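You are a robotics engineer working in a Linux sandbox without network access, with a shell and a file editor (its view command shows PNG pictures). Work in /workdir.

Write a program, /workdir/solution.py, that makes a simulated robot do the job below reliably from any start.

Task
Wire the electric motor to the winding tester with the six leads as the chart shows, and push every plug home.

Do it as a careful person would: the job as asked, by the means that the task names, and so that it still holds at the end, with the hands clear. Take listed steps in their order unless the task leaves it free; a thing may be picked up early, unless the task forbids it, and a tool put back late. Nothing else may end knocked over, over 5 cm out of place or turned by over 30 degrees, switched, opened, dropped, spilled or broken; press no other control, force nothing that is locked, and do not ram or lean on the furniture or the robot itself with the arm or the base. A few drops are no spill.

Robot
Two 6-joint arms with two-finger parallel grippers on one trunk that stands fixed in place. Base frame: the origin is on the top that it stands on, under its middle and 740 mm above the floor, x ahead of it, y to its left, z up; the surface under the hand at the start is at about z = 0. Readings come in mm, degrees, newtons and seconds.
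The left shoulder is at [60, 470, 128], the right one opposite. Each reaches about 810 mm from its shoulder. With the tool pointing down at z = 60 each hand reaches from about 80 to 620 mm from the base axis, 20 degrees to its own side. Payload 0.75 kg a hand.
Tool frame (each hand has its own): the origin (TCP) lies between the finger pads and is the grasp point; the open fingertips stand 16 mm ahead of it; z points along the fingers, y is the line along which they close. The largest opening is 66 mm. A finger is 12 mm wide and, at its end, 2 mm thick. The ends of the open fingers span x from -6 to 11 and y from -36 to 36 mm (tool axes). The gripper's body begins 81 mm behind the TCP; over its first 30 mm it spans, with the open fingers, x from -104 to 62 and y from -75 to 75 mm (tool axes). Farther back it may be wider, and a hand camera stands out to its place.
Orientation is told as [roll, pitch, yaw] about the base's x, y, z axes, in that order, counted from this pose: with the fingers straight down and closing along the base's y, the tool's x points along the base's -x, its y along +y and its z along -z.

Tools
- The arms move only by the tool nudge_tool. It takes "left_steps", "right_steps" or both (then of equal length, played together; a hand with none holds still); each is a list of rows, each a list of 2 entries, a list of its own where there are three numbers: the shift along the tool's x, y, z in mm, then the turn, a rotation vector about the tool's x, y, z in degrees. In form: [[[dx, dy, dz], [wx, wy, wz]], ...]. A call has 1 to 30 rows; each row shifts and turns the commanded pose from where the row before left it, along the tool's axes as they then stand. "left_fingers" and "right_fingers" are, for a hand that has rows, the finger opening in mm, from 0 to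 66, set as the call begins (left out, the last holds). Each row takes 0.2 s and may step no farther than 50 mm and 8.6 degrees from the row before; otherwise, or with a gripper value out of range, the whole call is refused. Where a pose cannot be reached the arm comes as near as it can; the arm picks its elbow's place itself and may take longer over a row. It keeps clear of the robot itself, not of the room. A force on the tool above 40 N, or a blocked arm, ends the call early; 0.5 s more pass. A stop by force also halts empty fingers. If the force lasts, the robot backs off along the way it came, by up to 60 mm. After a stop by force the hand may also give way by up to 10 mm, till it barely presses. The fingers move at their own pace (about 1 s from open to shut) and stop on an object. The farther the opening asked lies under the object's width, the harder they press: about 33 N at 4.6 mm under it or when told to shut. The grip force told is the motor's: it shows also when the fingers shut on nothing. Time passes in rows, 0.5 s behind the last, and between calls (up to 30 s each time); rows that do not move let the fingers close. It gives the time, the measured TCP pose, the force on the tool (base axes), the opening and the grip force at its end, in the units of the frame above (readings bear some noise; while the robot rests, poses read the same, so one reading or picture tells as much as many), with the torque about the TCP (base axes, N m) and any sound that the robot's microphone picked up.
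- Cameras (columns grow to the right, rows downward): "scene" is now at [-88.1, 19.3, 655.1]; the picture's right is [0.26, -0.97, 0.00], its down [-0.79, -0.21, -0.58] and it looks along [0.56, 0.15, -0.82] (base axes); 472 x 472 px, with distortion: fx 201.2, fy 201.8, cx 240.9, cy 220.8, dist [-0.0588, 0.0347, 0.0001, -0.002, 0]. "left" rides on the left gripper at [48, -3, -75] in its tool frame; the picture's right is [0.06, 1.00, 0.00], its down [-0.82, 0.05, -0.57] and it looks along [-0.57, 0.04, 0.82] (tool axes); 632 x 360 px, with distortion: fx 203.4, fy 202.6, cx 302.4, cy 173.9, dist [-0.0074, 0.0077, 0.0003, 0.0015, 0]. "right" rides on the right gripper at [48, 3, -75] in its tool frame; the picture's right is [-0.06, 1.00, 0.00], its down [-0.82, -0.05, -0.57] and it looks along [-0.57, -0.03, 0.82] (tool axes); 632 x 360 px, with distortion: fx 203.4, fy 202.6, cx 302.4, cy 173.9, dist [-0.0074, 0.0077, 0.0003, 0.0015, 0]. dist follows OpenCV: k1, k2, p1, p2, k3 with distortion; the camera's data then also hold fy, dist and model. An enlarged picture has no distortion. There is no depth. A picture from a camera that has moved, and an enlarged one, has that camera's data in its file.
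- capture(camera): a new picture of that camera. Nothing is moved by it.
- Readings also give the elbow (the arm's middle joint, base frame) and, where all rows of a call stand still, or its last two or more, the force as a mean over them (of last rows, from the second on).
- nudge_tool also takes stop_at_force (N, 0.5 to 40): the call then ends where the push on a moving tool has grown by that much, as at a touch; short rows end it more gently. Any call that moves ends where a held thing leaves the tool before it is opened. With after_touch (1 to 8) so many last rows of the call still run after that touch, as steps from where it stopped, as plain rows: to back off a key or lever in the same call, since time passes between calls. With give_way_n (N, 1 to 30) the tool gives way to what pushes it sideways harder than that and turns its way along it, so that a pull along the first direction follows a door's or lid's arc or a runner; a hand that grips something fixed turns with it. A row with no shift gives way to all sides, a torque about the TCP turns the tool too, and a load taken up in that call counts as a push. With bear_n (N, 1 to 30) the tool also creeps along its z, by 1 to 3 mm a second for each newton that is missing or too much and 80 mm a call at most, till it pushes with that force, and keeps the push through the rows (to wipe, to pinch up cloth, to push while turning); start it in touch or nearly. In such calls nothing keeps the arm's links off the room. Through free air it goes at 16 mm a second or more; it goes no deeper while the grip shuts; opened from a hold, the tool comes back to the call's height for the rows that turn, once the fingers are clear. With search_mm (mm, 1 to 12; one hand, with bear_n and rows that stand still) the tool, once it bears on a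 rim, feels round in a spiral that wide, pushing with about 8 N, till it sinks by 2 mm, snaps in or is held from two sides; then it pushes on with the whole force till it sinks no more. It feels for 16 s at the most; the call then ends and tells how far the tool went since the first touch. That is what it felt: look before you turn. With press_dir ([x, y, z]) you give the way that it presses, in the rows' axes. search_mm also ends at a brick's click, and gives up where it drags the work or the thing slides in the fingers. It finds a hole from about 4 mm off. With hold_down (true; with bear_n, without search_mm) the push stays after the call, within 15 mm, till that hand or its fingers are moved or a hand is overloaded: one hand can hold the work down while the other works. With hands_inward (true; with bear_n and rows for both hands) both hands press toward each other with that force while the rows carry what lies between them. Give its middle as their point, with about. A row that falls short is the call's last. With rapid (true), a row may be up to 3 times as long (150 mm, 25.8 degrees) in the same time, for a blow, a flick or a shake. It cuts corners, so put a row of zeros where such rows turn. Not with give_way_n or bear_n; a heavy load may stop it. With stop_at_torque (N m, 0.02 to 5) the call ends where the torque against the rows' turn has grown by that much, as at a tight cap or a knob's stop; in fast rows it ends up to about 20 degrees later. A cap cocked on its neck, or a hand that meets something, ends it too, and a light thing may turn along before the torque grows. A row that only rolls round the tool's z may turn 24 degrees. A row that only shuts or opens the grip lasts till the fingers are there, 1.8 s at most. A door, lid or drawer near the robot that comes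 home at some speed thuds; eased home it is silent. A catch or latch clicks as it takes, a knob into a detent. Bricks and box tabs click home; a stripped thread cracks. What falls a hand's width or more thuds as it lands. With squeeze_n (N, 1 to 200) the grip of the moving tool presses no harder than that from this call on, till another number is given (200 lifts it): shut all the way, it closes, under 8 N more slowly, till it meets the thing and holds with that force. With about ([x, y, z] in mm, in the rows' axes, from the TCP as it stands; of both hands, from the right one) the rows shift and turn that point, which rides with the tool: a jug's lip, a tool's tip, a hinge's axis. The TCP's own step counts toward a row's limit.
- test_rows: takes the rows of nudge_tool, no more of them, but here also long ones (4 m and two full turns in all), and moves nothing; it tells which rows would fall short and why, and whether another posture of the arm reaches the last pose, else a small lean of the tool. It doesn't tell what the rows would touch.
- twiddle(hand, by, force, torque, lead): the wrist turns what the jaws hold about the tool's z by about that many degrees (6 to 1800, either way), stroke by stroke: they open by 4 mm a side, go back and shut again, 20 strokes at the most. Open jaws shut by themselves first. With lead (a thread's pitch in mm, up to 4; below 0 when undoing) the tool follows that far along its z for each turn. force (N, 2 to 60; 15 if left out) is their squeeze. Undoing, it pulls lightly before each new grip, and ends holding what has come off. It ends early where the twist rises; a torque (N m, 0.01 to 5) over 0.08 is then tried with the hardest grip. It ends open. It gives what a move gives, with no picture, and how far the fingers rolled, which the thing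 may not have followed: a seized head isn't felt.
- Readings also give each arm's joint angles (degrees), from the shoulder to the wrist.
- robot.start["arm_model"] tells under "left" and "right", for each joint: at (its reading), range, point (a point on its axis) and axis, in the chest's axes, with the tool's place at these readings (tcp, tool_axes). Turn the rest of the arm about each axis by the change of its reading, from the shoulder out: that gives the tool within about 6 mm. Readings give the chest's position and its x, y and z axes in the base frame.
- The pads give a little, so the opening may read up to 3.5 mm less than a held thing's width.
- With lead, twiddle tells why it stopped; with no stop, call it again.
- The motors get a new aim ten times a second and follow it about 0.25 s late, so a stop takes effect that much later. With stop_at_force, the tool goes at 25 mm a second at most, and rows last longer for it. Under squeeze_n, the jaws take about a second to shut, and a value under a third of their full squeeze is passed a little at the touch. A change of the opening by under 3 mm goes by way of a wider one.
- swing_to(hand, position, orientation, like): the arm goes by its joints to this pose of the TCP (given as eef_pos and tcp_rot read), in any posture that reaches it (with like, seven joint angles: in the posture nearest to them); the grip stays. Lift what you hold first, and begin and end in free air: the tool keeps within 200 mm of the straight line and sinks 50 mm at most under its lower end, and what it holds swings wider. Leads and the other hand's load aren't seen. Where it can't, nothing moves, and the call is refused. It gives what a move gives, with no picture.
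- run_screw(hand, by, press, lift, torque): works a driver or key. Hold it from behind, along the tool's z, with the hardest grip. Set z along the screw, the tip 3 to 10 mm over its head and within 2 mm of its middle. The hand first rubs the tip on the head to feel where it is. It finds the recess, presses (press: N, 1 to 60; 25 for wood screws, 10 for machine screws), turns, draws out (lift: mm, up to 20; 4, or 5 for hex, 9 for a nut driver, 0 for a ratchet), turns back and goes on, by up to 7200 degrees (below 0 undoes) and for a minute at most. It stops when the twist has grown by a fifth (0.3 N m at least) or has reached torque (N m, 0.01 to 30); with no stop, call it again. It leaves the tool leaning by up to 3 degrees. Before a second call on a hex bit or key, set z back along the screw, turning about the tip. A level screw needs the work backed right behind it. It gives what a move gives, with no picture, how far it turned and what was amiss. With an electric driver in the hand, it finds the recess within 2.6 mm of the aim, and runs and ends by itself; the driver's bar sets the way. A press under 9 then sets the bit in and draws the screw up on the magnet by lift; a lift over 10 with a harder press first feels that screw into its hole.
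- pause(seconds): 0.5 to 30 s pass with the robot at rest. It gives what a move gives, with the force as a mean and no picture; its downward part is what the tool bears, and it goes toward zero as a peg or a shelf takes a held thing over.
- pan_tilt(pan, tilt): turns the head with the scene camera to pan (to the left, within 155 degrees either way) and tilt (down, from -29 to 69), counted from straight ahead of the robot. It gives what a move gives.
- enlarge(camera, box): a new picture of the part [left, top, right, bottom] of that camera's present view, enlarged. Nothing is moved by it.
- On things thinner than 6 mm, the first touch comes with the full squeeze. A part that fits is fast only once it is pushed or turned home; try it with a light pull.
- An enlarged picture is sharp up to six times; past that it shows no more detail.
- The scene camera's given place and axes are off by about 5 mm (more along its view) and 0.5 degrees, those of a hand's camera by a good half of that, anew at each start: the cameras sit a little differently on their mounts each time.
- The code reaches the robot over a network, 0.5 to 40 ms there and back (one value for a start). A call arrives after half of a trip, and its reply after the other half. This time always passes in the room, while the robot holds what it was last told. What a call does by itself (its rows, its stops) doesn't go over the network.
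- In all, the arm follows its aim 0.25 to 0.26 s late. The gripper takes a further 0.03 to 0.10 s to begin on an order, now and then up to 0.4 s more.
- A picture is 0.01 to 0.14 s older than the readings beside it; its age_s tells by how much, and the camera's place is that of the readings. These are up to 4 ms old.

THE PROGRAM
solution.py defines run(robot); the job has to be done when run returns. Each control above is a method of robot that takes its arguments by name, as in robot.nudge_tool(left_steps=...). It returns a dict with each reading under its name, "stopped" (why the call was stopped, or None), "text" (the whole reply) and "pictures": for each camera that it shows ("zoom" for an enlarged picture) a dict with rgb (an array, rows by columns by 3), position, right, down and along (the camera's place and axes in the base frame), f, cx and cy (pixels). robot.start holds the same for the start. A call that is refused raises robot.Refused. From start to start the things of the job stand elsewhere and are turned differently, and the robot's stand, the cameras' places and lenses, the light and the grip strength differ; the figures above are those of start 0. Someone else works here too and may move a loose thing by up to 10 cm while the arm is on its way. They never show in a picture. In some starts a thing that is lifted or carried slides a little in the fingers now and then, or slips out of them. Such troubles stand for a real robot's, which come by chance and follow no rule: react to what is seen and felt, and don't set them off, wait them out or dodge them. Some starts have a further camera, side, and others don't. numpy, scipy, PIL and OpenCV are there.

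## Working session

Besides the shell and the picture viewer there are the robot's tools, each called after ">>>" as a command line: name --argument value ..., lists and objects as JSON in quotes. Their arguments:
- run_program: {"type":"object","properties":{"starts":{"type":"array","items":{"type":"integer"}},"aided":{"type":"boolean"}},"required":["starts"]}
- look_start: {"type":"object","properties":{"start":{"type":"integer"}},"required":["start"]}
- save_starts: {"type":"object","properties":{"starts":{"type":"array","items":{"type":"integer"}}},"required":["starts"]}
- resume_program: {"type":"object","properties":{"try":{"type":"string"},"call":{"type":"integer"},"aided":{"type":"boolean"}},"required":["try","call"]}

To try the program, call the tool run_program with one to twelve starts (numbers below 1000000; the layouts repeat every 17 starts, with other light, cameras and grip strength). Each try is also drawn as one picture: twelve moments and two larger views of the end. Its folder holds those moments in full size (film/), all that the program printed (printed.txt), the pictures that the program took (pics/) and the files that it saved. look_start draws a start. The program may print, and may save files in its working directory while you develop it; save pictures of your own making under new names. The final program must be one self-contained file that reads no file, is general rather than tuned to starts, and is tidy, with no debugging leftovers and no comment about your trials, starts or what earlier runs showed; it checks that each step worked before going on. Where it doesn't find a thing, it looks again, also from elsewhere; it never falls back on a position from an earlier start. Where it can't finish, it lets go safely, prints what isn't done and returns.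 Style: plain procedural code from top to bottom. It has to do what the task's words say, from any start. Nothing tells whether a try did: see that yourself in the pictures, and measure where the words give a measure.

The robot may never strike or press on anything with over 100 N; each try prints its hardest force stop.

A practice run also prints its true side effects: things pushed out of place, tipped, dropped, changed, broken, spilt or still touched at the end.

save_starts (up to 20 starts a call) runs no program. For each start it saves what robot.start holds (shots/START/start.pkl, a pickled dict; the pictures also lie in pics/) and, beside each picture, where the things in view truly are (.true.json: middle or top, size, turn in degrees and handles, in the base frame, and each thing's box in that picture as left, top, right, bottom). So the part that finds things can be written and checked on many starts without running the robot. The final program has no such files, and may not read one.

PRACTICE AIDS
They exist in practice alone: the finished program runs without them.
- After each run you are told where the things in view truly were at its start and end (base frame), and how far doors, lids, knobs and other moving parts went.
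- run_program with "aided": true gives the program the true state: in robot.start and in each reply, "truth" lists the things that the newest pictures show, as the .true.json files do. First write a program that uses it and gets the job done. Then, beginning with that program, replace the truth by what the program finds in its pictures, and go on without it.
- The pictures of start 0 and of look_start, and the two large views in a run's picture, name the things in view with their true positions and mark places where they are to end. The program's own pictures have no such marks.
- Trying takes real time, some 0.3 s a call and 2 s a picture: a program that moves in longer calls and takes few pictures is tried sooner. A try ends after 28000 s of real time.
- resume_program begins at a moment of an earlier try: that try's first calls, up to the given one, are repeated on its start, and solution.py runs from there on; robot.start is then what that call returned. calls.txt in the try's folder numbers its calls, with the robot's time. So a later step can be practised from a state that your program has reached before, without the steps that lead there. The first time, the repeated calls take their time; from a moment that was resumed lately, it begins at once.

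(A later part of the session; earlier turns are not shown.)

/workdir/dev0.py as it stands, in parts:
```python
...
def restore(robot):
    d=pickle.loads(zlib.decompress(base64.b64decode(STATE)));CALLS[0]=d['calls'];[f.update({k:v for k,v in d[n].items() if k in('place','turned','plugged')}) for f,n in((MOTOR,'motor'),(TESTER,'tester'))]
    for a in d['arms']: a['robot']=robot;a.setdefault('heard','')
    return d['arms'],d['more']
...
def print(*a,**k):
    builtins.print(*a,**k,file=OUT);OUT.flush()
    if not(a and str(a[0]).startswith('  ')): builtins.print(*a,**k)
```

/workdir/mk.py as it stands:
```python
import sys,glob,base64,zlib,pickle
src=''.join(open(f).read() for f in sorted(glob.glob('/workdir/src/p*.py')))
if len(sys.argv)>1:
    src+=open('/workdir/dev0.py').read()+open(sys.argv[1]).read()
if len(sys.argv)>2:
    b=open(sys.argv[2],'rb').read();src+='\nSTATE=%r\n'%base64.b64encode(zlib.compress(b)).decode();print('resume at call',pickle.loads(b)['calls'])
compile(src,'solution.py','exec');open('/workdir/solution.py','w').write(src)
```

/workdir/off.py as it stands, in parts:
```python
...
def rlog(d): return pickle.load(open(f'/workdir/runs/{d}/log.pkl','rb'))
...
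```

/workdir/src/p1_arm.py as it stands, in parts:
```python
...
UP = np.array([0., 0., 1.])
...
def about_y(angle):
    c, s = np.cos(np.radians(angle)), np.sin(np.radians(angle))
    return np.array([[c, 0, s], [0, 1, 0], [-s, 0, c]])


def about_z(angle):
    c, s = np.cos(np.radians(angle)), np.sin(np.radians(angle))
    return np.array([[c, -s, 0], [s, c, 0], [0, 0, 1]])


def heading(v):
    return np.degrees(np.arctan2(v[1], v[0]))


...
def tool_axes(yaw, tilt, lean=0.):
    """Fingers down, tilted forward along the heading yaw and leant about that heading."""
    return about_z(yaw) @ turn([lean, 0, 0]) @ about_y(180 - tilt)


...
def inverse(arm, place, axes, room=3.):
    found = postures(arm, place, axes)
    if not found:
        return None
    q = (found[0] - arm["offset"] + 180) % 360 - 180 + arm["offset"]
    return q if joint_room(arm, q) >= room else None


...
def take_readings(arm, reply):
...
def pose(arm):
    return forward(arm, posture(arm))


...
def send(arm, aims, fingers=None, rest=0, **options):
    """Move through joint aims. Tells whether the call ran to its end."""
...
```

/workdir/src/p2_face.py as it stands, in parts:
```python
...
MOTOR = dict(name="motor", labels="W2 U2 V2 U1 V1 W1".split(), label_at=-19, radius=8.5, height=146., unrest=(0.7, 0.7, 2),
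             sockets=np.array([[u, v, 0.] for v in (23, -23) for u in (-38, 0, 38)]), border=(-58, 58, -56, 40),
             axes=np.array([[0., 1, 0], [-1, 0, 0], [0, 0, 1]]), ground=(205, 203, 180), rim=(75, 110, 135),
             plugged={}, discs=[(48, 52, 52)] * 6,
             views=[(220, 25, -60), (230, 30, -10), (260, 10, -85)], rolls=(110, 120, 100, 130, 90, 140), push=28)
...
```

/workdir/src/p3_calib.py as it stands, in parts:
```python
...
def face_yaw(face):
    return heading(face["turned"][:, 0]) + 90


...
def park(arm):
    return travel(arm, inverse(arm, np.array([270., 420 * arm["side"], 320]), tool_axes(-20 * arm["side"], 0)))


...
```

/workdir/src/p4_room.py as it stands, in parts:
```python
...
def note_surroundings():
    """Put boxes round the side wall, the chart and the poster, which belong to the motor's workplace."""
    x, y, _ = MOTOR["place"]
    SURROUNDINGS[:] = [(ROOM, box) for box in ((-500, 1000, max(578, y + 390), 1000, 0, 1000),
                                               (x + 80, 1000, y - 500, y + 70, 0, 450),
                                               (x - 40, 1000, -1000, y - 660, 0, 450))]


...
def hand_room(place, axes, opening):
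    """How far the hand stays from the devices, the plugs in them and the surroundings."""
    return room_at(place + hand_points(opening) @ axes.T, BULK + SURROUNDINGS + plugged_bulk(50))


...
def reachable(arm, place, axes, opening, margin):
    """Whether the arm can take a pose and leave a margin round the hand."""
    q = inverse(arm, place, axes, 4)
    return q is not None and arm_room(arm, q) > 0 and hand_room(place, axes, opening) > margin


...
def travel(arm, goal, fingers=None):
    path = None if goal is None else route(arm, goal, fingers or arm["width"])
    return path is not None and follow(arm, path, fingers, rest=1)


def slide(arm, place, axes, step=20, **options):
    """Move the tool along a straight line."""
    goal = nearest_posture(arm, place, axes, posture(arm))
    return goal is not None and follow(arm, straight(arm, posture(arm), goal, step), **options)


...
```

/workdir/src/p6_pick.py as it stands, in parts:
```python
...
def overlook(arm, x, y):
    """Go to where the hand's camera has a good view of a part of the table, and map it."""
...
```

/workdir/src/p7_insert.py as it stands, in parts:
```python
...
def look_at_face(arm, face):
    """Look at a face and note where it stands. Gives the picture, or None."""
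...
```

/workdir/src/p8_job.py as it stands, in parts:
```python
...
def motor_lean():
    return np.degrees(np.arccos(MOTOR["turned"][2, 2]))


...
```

View /workdir/v/a.png

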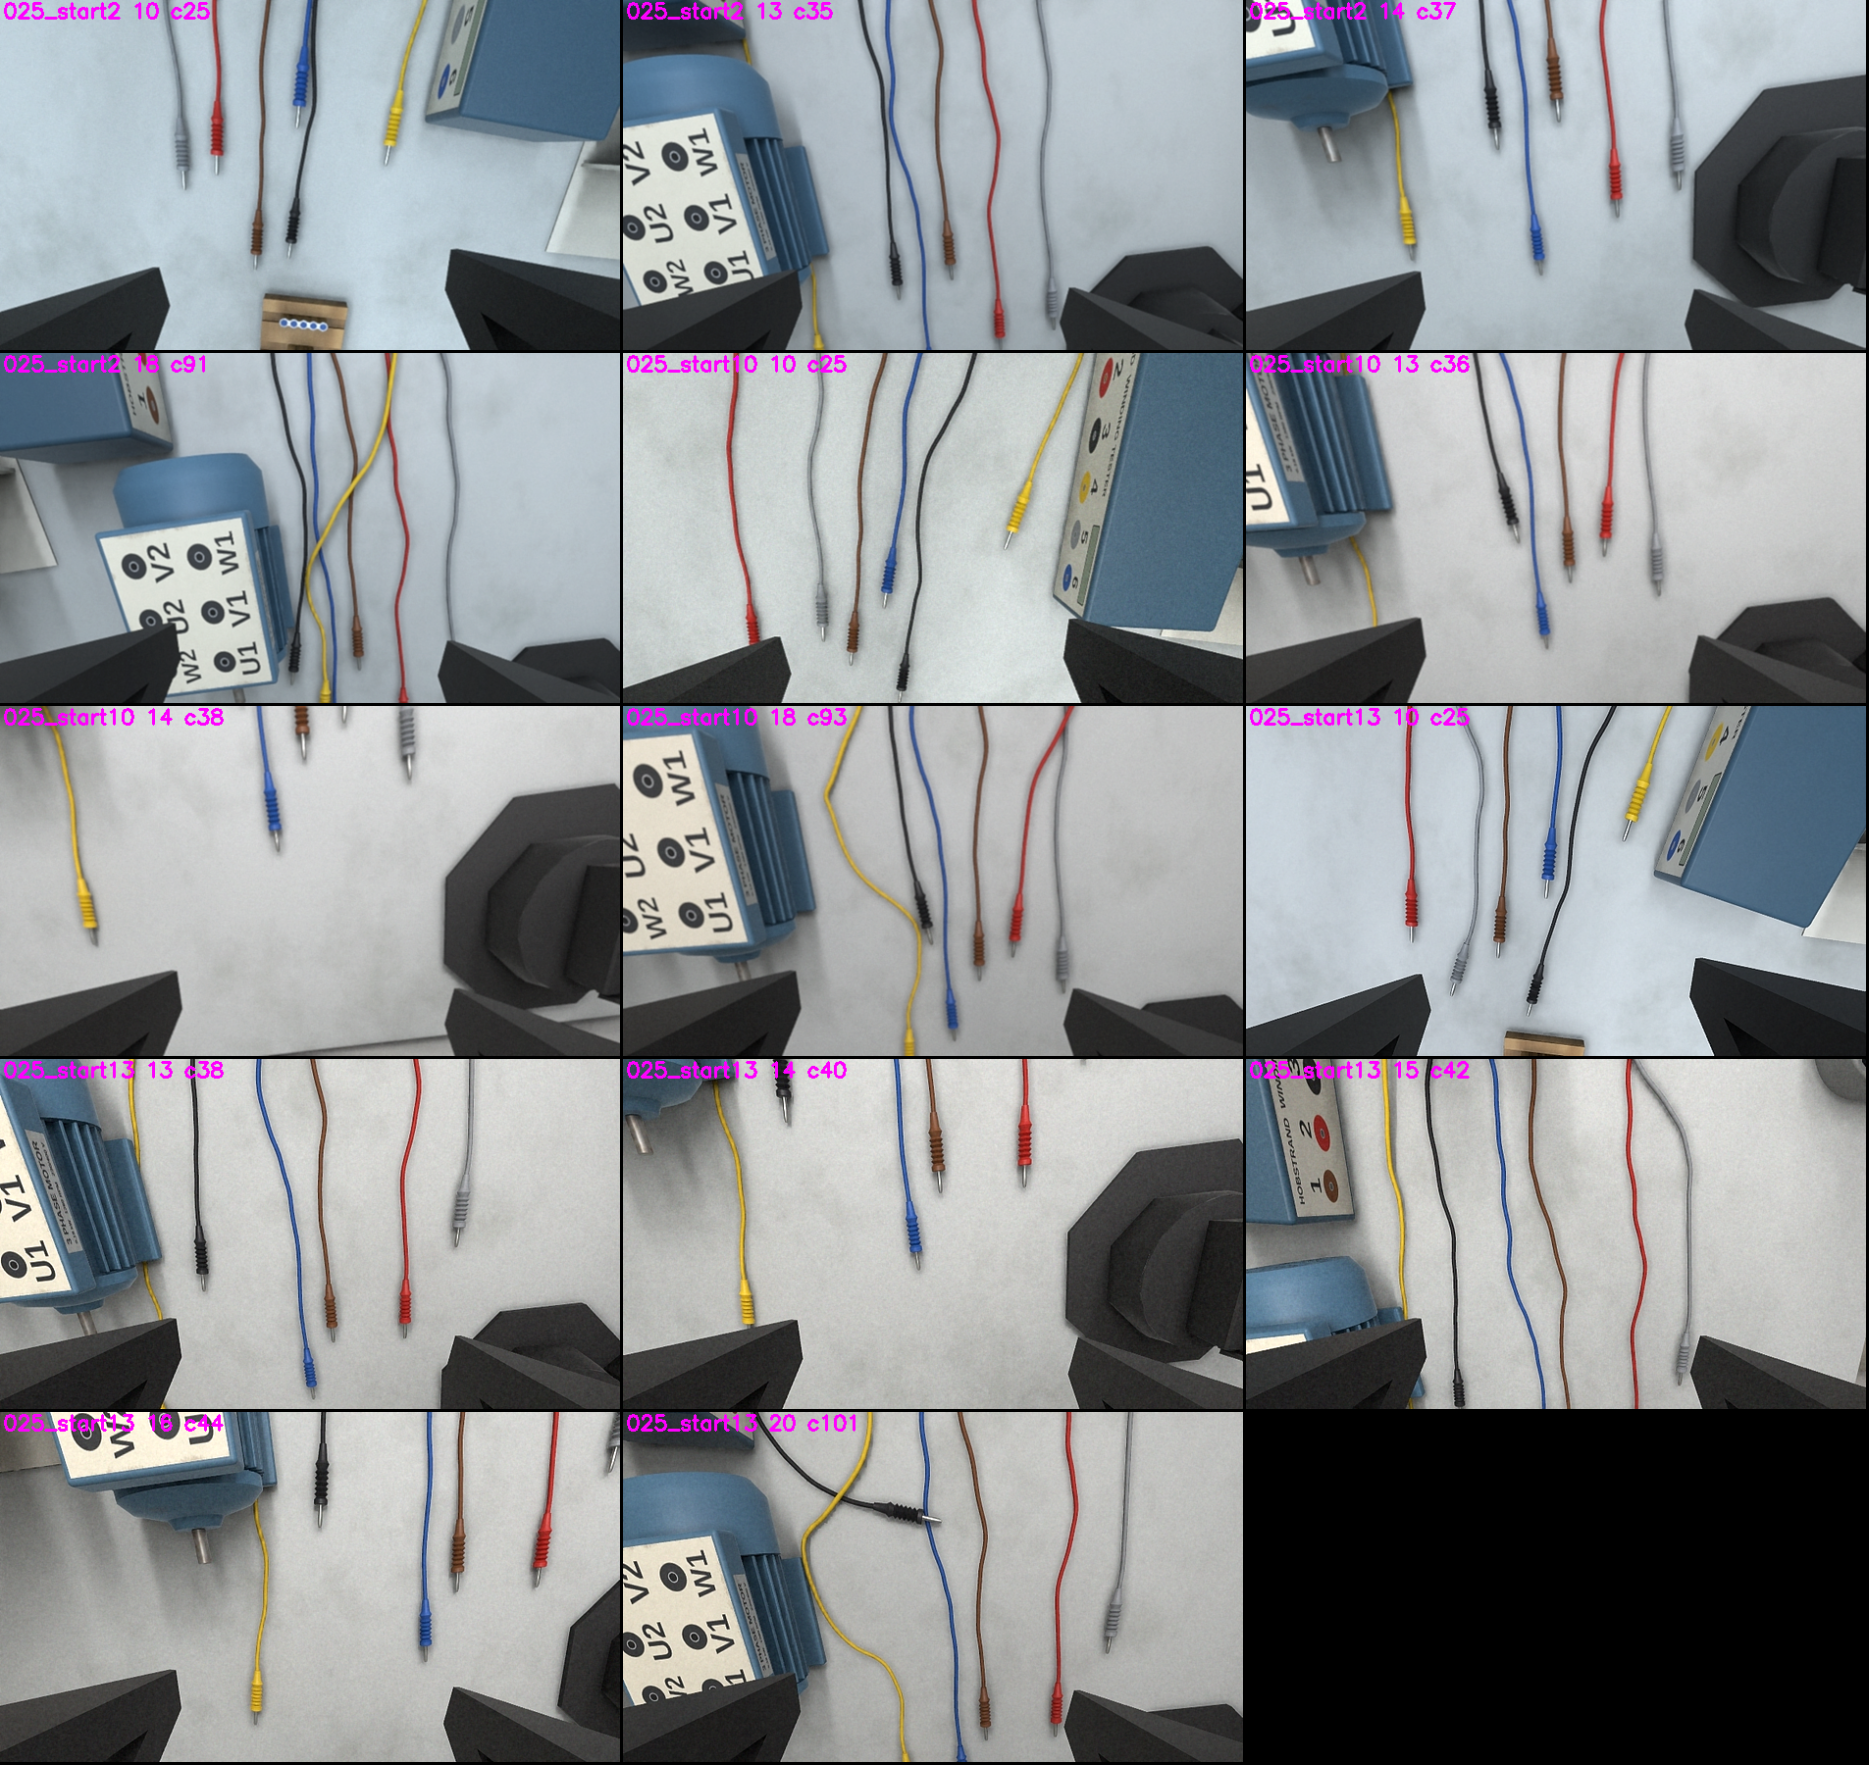

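```bash
cd /workdir && cat > e20.py <<'E'
E_=35;TL=15
def experiment(robot):
    (L,R),m=restore(robot);note_surroundings();plug,pr=m['plug'],m['pr']
    p0,y0=MOTOR['place'].copy(),face_yaw(MOTOR)
    M=about_z(y0)@MOTOR['axes'];foot=(p0+M@[-45,-65,0])*[1,1,0];u=M[:,0];corner=foot+90*u
    def at(c,phi,z=0,t=TL):
        A=tool_axes(phi-180,t);return c+z*UP-A@[5,0,9],A
    D=lambda phi,e=E_:about_z(phi)@about_y(-e)[:,0]
    lr=np.linalg.norm((pr[0]-57*pr[1]-corner)[:2]);PR=250+y0;PL=200+y0
    HR=corner+(lr-15)*D(PR);slide(R,*at(HR,PR),rest=2,free=False)
    tail=plug[0]-57*plug[1];ln=np.linalg.norm((tail-foot)[:2]);h0=heading(tail-foot);print('len',round(ln),round(lr),L['width'],R['width'])
    for phi in np.linspace(h0+15,PL,6):
        HL=foot+(ln-10-25*np.sin(np.radians(phi-90)/1.6))*D(phi,E_*(phi-h0)/(PL-h0))+[0,0,15]
        print('   room',hand_room(*at(HL,phi),6))
        slide(L,*at(HL,phi),rest=2,free=False);print('   arc',L['force'],L['width'])
    H={'left':HL,'right':HR};PH={'left':PL,'right':PR};GO={'left':PL+15,'right':PR};out=[]
    pull=lambda a:float(-a['force']@D(PH[a['name']]))
    for k in range(40):
        total=sum(np.linalg.norm(h-corner) for h in H.values())
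        if total>514+50: break
        for a in sorted((L,R),key=lambda a:pull(a)+(0 if a is L else 3)):
            n=a['name'];h=H[n]+10*D(GO[n])
            if reachable(a,*at(h,PH[n]),6,3): break
        else: print('unreach');break
        H[n]=h
        if not slide(a,*at(h,PH[n]),rest=2,free=False): break
        for b in(L,R): take_readings(b,LAST['reply'])
        out.append('%s%d:%d/%d'%(n[0],total,pull(L),pull(R)))
        if min(L['width'],R['width'])<2 or max(pull(L),pull(R))>30: break
    print('pull',*out,L['width'],R['width'],L['heard'],R['heard'])
    for a,c,phi in((L,foot+[-70,ln,0],90),(R,corner+[-100,-lr,0],270)):
        p,A=at(c,phi,90);travel(a,inverse(a,p,A));slide(a,p-80*UP,A)
        send(a,[],20,rest=3);slide(a,p,A)
    park(R)
    look_at_face(L,MOTOR);print('lean %.2f'%motor_lean(),MOTOR['place']-p0,round(face_yaw(MOTOR)-y0,1))
    overlook(L,320,200)
E
python mk.py e20.py runs/025_start2/snap_held.pkl
```

```text
resume at call 44
```

>>> resume_program --try "runs/025_start2" --call 44

```text
start 2: the program ran to its end; ended at 128 s after 33 calls; force stops 0; side effects: none; picture: runs/026_start2/film.png
truly, at the start (base frame, mm): grey lead middle [193.0, 131.0, 2.0]; grey plug middle [179.0, 412.0, 6.0], turned -178.0 degrees; grey plug middle [208.0, -149.0, 6.0], turned -178.0 degrees; red lead middle [239.0, 149.0, 2.0]; red plug middle [239.0, 430.0, 6.0], turned 179.0 degrees; red plug middle [240.0, -132.0, 6.0], turned 179.0 degrees; brown lead middle [284.0, 59.0, 2.0]; brown plug middle [286.0, 340.0, 6.0], turned 178.0 degrees; brown plug middle [283.0, -222.0, 6.0], turned 178.0 degrees; blue lead middle [317.0, 197.0, 2.0]; blue plug middle [322.0, 478.0, 6.0], turned 178.0 degrees; blue plug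 middle [314.0, -84.0, 6.0], turned 178.0 degrees; black lead middle [331.0, 75.0, 2.0]; black plug middle [344.0, 356.0, 6.0], turned 176.0 degrees; black plug middle [318.0, -206.0, 6.0], turned 176.0 degrees; yellow lead middle [433.0, 171.0, 3.0]
truly, at the end (base frame, mm): grey lead middle [193.0, 131.0, 2.0]; grey plug middle [179.0, 412.0, 6.0], turned -178.0 degrees; grey plug middle [208.0, -149.0, 6.0], turned -178.0 degrees; red lead middle [239.0, 149.0, 2.0]; red plug middle [239.0, 430.0, 6.0], turned 178.0 degrees; red plug middle [240.0, -132.0, 6.0], turned 179.0 degrees; brown lead middle [284.0, 59.0, 2.0]; brown plug middle [286.0, 340.0, 6.0], turned 178.0 degrees; brown plug middle [283.0, -222.0, 6.0], turned 178.0 degrees; blue lead middle [315.0, 197.0, 4.0]; blue plug middle [317.0, 478.0, 6.0], turned -1.0 degrees; blue plug middle [316.0, -84.0, 6.0], turned -177.0 degrees; black lead middle [331.0, 74.0, 2.0]; black plug middle [344.0, 355.0, 6.0], turned 174.0 degrees; black plug middle [318.0, -208.0, 6.0], turned 177.0 degrees; yellow lead middle [366.0, 142.0, 7.0]
len 114 298 5.9 5.6
left hand: stopped in row 4 (left hand): the held thing left the tool; the commanded pose is now the measured one
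pull r392:5/5 l402:9/5 r407:8/5 l417:10/4 r422:10/8 l432:10/5 r438:8/11 l448:11/7 r454:10/17 l464:16/15 l470:14/12 l478:13/12 0.0 5.3  
lean 2.37 [-40.78 -10.93  -0.21] 31.7
```

```bash
cd /workdir; python - <<'E'
s=open('e20.py').read()
s=s.replace('E_=35;TL=15','E_=0;TL=22').replace('def at(c,phi,z=0,','def at(c,phi,z=22,').replace('PL=200+y0','PL=215+y0').replace('PR=250','PR=254').replace("+[0,0,15]","").replace("ln-10-25*","ln-10-35*")
s=s.replace("n=a['name'];h=H[n]+10*D(GO[n])","n=a['name'];h=H[n]+(10*D(GO[n]) if total<440 or H[n][2]>75 else 4*D(GO[n])+[0,0,20])")
open('e21.py','w').write(s)
E
python mk.py e21.py runs/025_start2/snap_held.pkl
```

```text
resume at call 44
```

>>> resume_program --try "runs/025_start2" --call 44

```text
start 2: the program ran to its end; ended at 149 s after 49 calls; force stops 0; side effects: none; picture: runs/027_start2/film.png
truly, at the start (base frame, mm): grey lead middle [193.0, 131.0, 2.0]; grey plug middle [179.0, 412.0, 6.0], turned -178.0 degrees; grey plug middle [208.0, -149.0, 6.0], turned -178.0 degrees; red lead middle [239.0, 149.0, 2.0]; red plug middle [239.0, 430.0, 6.0], turned 179.0 degrees; red plug middle [240.0, -132.0, 6.0], turned 179.0 degrees; brown lead middle [284.0, 59.0, 2.0]; brown plug middle [286.0, 340.0, 6.0], turned 178.0 degrees; brown plug middle [283.0, -222.0, 6.0], turned 178.0 degrees; blue lead middle [317.0, 197.0, 2.0]; blue plug middle [322.0, 478.0, 6.0], turned 178.0 degrees; blue plug middle [314.0, -84.0, 6.0], turned 178.0 degrees; black lead middle [331.0, 75.0, 2.0]; black plug middle [344.0, 356.0, 6.0], turned 176.0 degrees; black plug middle [318.0, -206.0, 6.0], turned 176.0 degrees; yellow lead middle [433.0, 171.0, 3.0]
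truly, at the end (base frame, mm): grey lead middle [193.0, 131.0, 2.0]; grey plug middle [208.0, -149.0, 6.0], turned -178.0 degrees; red lead middle [239.0, 149.0, 2.0]; red plug middle [239.0, 430.0, 6.0], turned 179.0 degrees; red plug middle [240.0, -132.0, 6.0], turned 179.0 degrees; brown lead middle [284.0, 59.0, 2.0]; brown plug middle [286.0, 340.0, 6.0], turned 178.0 degrees; brown plug middle [283.0, -222.0, 6.0], turned 178.0 degrees; blue lead middle [316.0, 198.0, 2.0]; blue plug middle [322.0, 478.0, 6.0], turned 178.0 degrees; blue plug middle [304.0, -83.0, 6.0], turned 172.0 degrees; black lead middle [331.0, 75.0, 2.0]; black plug middle [344.0, 356.0, 6.0], turned 177.0 degrees; black plug middle [318.0, -206.0, 6.0], turned 175.0 degrees; yellow lead middle [374.0, 139.0, 10.0]; yellow plug middle [369.0, 390.0, 6.0], turned -18.0 degrees
len 114 298 5.9 5.6
pull r358:0/5 l368:0/5 l369:2/5 l370:3/5 l373:6/5 l377:10/4 r382:9/6 r392:6/10 l402:8/7 l408:10/4 r414:8/10 l424:10/7 r431:6/13 l441:10/12 l446:13/9 r454:11/9 l458:10/8 l469:10/8 l482:10/9 l489:12/8 r496:10/13 l501:9/8 l509:11/6 r516:9/11 l523:11/8 l531:12/6 r539:9/12 l547:12/8 r555:9/19 5.9 5.3  
lean 0.21 [-49.84  -6.74  -1.85] -12.0
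```

```bash
cd /workdir && python - <<'E'
from off import *
import numpy as np
np.set_printoptions(precision=0,suppress=True,linewidth=200)
for r in ('025_start2','025_start10','027_start2'):
    S=[e for e in rlog(r) if e['tag']=='send'][-15:-3]
    print(r)
    for e in S:
        p=e['reply'];print(e['call'],e['hand'][0],np.array(p['left_eef_pos']),np.array(p['left_ft_force']),p['left_grip_width'],np.array(p['right_eef_pos']),np.array(p['right_ft_force']),p['right_grip_width'],p.get('heard',''))
E
```

```text
025_start2
75 r [260. 155.  40.] [ 9. 11. -2.] 5.9 [ 286. -121.   36.] [ 7. 14. -2.] 5.3 
76 l [255. 149.  40.] [10. 13. -3.] 5.9 [ 285. -123.   35.] [ 4. 10. -3.] 5.3 
77 l [266. 161.  93.] [  9.   5. -13.] 5.9 [ 284. -125.   34.] [ 3.  7. -2.] 5.3 
78 l [333. 408.  94.] [ -1. -16.   0.] 5.9 [ 283. -119.   41.] [ 2. 16.  1.] 5.6 
79 l [335. 413.  17.] [ -2. -21.   3.] 5.9 [ 282. -118.   42.] [ 3. 20. -2.] 5.6 
80 l [338. 429.  14.] [1. 0. 1.] 19.8 [ 285. -126.   38.] [1. 3. 1.] 5.6 
81 l [340. 441.  91.] [-1. -0. -4.] 19.8 [ 285. -126.   38.] [ 0.  2. -1.] 5.6 
82 r [341. 441.  92.] [-2. -0. -4.] 19.8 [ 286. -125.   93.] [ 0.  0. -4.] 5.6 
83 r [341. 441.  92.] [-0. -0. -3.] 19.8 [316. -79. 101.] [-5. -4. -1.] 5.6 
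84 r [342. 441.  93.] [-0.  1. -3.] 19.8 [319. -76.  30.] [ 1. -4. 14.] 5.6 
85 r [342. 441.  93.] [-0.  0. -1.] 19.8 [314. -75.  21.] [-0.  2.  3.] 20.5 
86 r [342. 441.  94.] [-0.  1. -2.] 19.8 [312. -78.  89.] [-2.  0. -2.] 20.5 
025_start10
77 l [196.  32.  30.] [11. 11. -0.] 5.9 [ 335. -107.   34.] [ 3.  6. -3.] 5.9 
78 r [194.  31.  30.] [11. 10. -0.] 5.5 [ 332. -113.   36.] [ 8. 12. -3.] 5.9 
79 l [205.  35.  87.] [ 8.  3. -6.] 5.5 [ 332. -113.   36.] [ 8. 11. -2.] 5.9 
80 l [382. 393.  98.] [ 1. -1.  2.] 5.5 [ 331. -116.   35.] [ 3.  4. -2.] 5.9 
81 l [386. 398.  22.] [ 1. -1.  2.] 5.5 [ 330. -117.   35.] [ 4.  4. -2.] 5.9 
82 l [386. 398.  21.] [-0. -1.  1.] 19.6 [ 330. -117.   34.] [ 2.  4. -1.] 5.9 
83 l [386. 399.  99.] [-0. -1. -3.] 19.6 [ 330. -117.   34.] [ 2.  3. -2.] 5.9 
84 r [387. 398. 100.] [ 2. -1. -4.] 19.6 [ 330. -115.   93.] [ 1.  0. -3.] 5.9 
85 r [387. 399. 101.] [ 2. -1. -2.] 19.6 [ 347. -108.  102.] [-4. -4. -1.] 5.9 
86 r [387. 399. 101.] [ 1. -1. -2.] 19.6 [ 349. -107.   23.] [ 1. -0.  2.] 5.9 
87 r [387. 399. 102.] [ 2.  0. -2.] 19.6 [ 349. -108.   21.] [-1. -2.  1.] 20.0 
88 r [388. 399. 102.] [ 2. -2. -3.] 19.6 [ 348. -108.   96.] [-0. -0. -3.] 20.0 
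027_start2
77 l [279. 149. 117.] [ 9.  9. -9.] 5.9 [ 328. -111.   92.] [ 2.  6. -3.] 5.3 
78 r [276. 147. 117.] [ 7.  7. -9.] 5.9 [ 326. -112.  110.] [ 4. 12. -7.] 5.3 
79 l [271. 139. 116.] [  8.  10. -10.] 5.9 [ 326. -113.  111.] [ 3.  8. -6.] 5.3 
80 r [269. 138. 116.] [ 6.  8. -9.] 5.9 [ 321. -120.  110.] [ 7. 18. -4.] 5.3 
81 l [339. 414.  95.] [  3. -18.   1.] 5.6 [ 318. -119.  114.] [ 4. 18. -2.] 5.3 
82 l [338. 416.  21.] [ -1. -28.  16.] 5.9 [ 315. -116.  115.] [ 2. 24. -5.] 5.6 
83 l [340. 438.  14.] [1. 0. 2.] 20.1 [ 325. -128.  113.] [ 2.  4. -2.] 5.6 
84 l [339. 445.  87.] [-1.  0. -3.] 20.1 [ 325. -128.  113.] [ 3.  3. -1.] 5.6 
85 r [339. 445.  88.] [ 0. -0. -3.] 20.1 [315. -78. 101.] [-3. -4. -1.] 5.6 
86 r [340. 445.  89.] [-1.  1. -3.] 20.1 [321. -76.  30.] [ 2. -4. 15.] 5.6 
87 r [340. 444.  90.] [ 0. -1. -2.] 20.1 [320. -75.  28.] [-2. -2. 14.] 19.8 
88 r [340. 444.  90.] [ 1.  1. -2.] 20.1 [312. -78.  86.] [-0. -0. -3.] 19.5 
```

```bash
cd /workdir && cat > e22.py <<'E'
AHEAD=70
def experiment(robot):
    (L,R),m=restore(robot);note_surroundings();plug,pr=m['plug'],m['pr']
    p0,y0=MOTOR['place'].copy(),face_yaw(MOTOR)
    M=about_z(y0)@MOTOR['axes'];mid=(p0+M@[0,-72,0])*[1,1,0];u,v=M[:,0],M[:,1]
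    def at(a,c,z=22):
        A=tool_axes(y0-a['side']*75,22);return c+z*UP-A@[5,0,9],A
    U={'left':(plug[0]-57*plug[1]-mid)@u+50,'right':(pr[0]-57*pr[1]-mid)@u-20}
    for a in(L,R):
        c=mid-AHEAD*v+U[a['name']]*u;print('   room',hand_room(*at(a,c),6));slide(a,*at(a,c),rest=2,free=False)
    out=[];pull=lambda a:float(a['force']@u*a['side'])
    for k in range(40):
        total=U['right']-U['left']
        if total>514+8: break
        a=(L,R)[k%2];n=a['name'];U[n]-=6*a['side']
        if not slide(a,*at(a,mid-AHEAD*v+U[n]*u),rest=2,free=False): break
        for b in(L,R): take_readings(b,LAST['reply'])
        out.append('%s%d:%d,%d/%d,%d'%(n[0],total,pull(L),L['force']@v,pull(R),R['force']@v))
        if min(L['width'],R['width'])<2 or max(pull(L),pull(R))>27: break
    print('pull',*out,L['width'],R['width'],L['heard'],R['heard'])
    for a in(L,R):
        p,A=at(a,mid-AHEAD*v+(U[a['name']]+25*a['side'])*u,10);slide(a,p,A)
    for a in(L,R):
        p,A=pose(a);send(a,[],20,rest=3);slide(a,p+80*UP,A)
    park(R)
    look_at_face(L,MOTOR);print('lean %.2f'%motor_lean(),MOTOR['place']-p0,round(face_yaw(MOTOR)-y0,1))
    overlook(L,320,200)
E
python mk.py e22.py runs/025_start2/snap_held.pkl
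```

```text
resume at call 44
```

>>> resume_program --try "runs/025_start2" --call 44

```text
start 2: the program ran to its end; ended at 116 s after 29 calls; force stops 0; side effects: none; picture: runs/028_start2/film.png
truly, at the start (base frame, mm): grey lead middle [193.0, 131.0, 2.0]; grey plug middle [179.0, 412.0, 6.0], turned -178.0 degrees; grey plug middle [208.0, -149.0, 6.0], turned -178.0 degrees; red lead middle [239.0, 149.0, 2.0]; red plug middle [239.0, 430.0, 6.0], turned 179.0 degrees; red plug middle [240.0, -132.0, 6.0], turned 179.0 degrees; brown lead middle [284.0, 59.0, 2.0]; brown plug middle [286.0, 340.0, 6.0], turned 178.0 degrees; brown plug middle [283.0, -222.0, 6.0], turned 178.0 degrees; blue lead middle [317.0, 197.0, 2.0]; blue plug middle [322.0, 478.0, 6.0], turned 178.0 degrees; blue plug middle [314.0, -84.0, 6.0], turned 178.0 degrees; black lead middle [331.0, 75.0, 2.0]; black plug middle [344.0, 356.0, 6.0], turned 176.0 degrees; black plug middle [318.0, -206.0, 6.0], turned 176.0 degrees; yellow lead middle [433.0, 171.0, 3.0]
truly, at the end (base frame, mm): grey lead middle [193.0, 131.0, 2.0]; grey plug middle [208.0, -149.0, 6.0], turned -178.0 degrees; red lead middle [239.0, 149.0, 2.0]; red plug middle [239.0, 430.0, 6.0], turned 179.0 degrees; red plug middle [240.0, -132.0, 6.0], turned 179.0 degrees; brown lead middle [284.0, 59.0, 2.0]; brown plug middle [286.0, 340.0, 6.0], turned 178.0 degrees; brown plug middle [283.0, -222.0, 6.0], turned 178.0 degrees; blue lead middle [317.0, 197.0, 2.0]; blue plug middle [322.0, 478.0, 6.0], turned 177.0 degrees; blue plug middle [314.0, -84.0, 6.0], turned 178.0 degrees; black lead middle [331.0, 76.0, 2.0]; black plug middle [343.0, 356.0, 6.0], turned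 -126.0 degrees; black plug middle [318.0, -205.0, 6.0], turned 177.0 degrees; yellow lead middle [385.0, 160.0, 3.0]; yellow plug middle [333.0, 418.0, 7.0], turned -123.0 degrees
pull l426:6,8/-2,-2 r432:6,8/4,3 l438:7,7/4,4 r444:8,8/3,2 l450:9,10/3,2 r456:9,10/7,3 l462:11,11/7,4 r468:12,11/13,6 l474:14,17/12,5 r480:12,14/17,7 l486:16,10/15,8 r492:11,6/18,8 l498:15,8/16,7 r504:13,7/21,8 l510:16,9/18,7 r516:15,8/23,8 5.9 5.3  
lean 2.59 [-28.42  -3.17   0.03] 6.3
```

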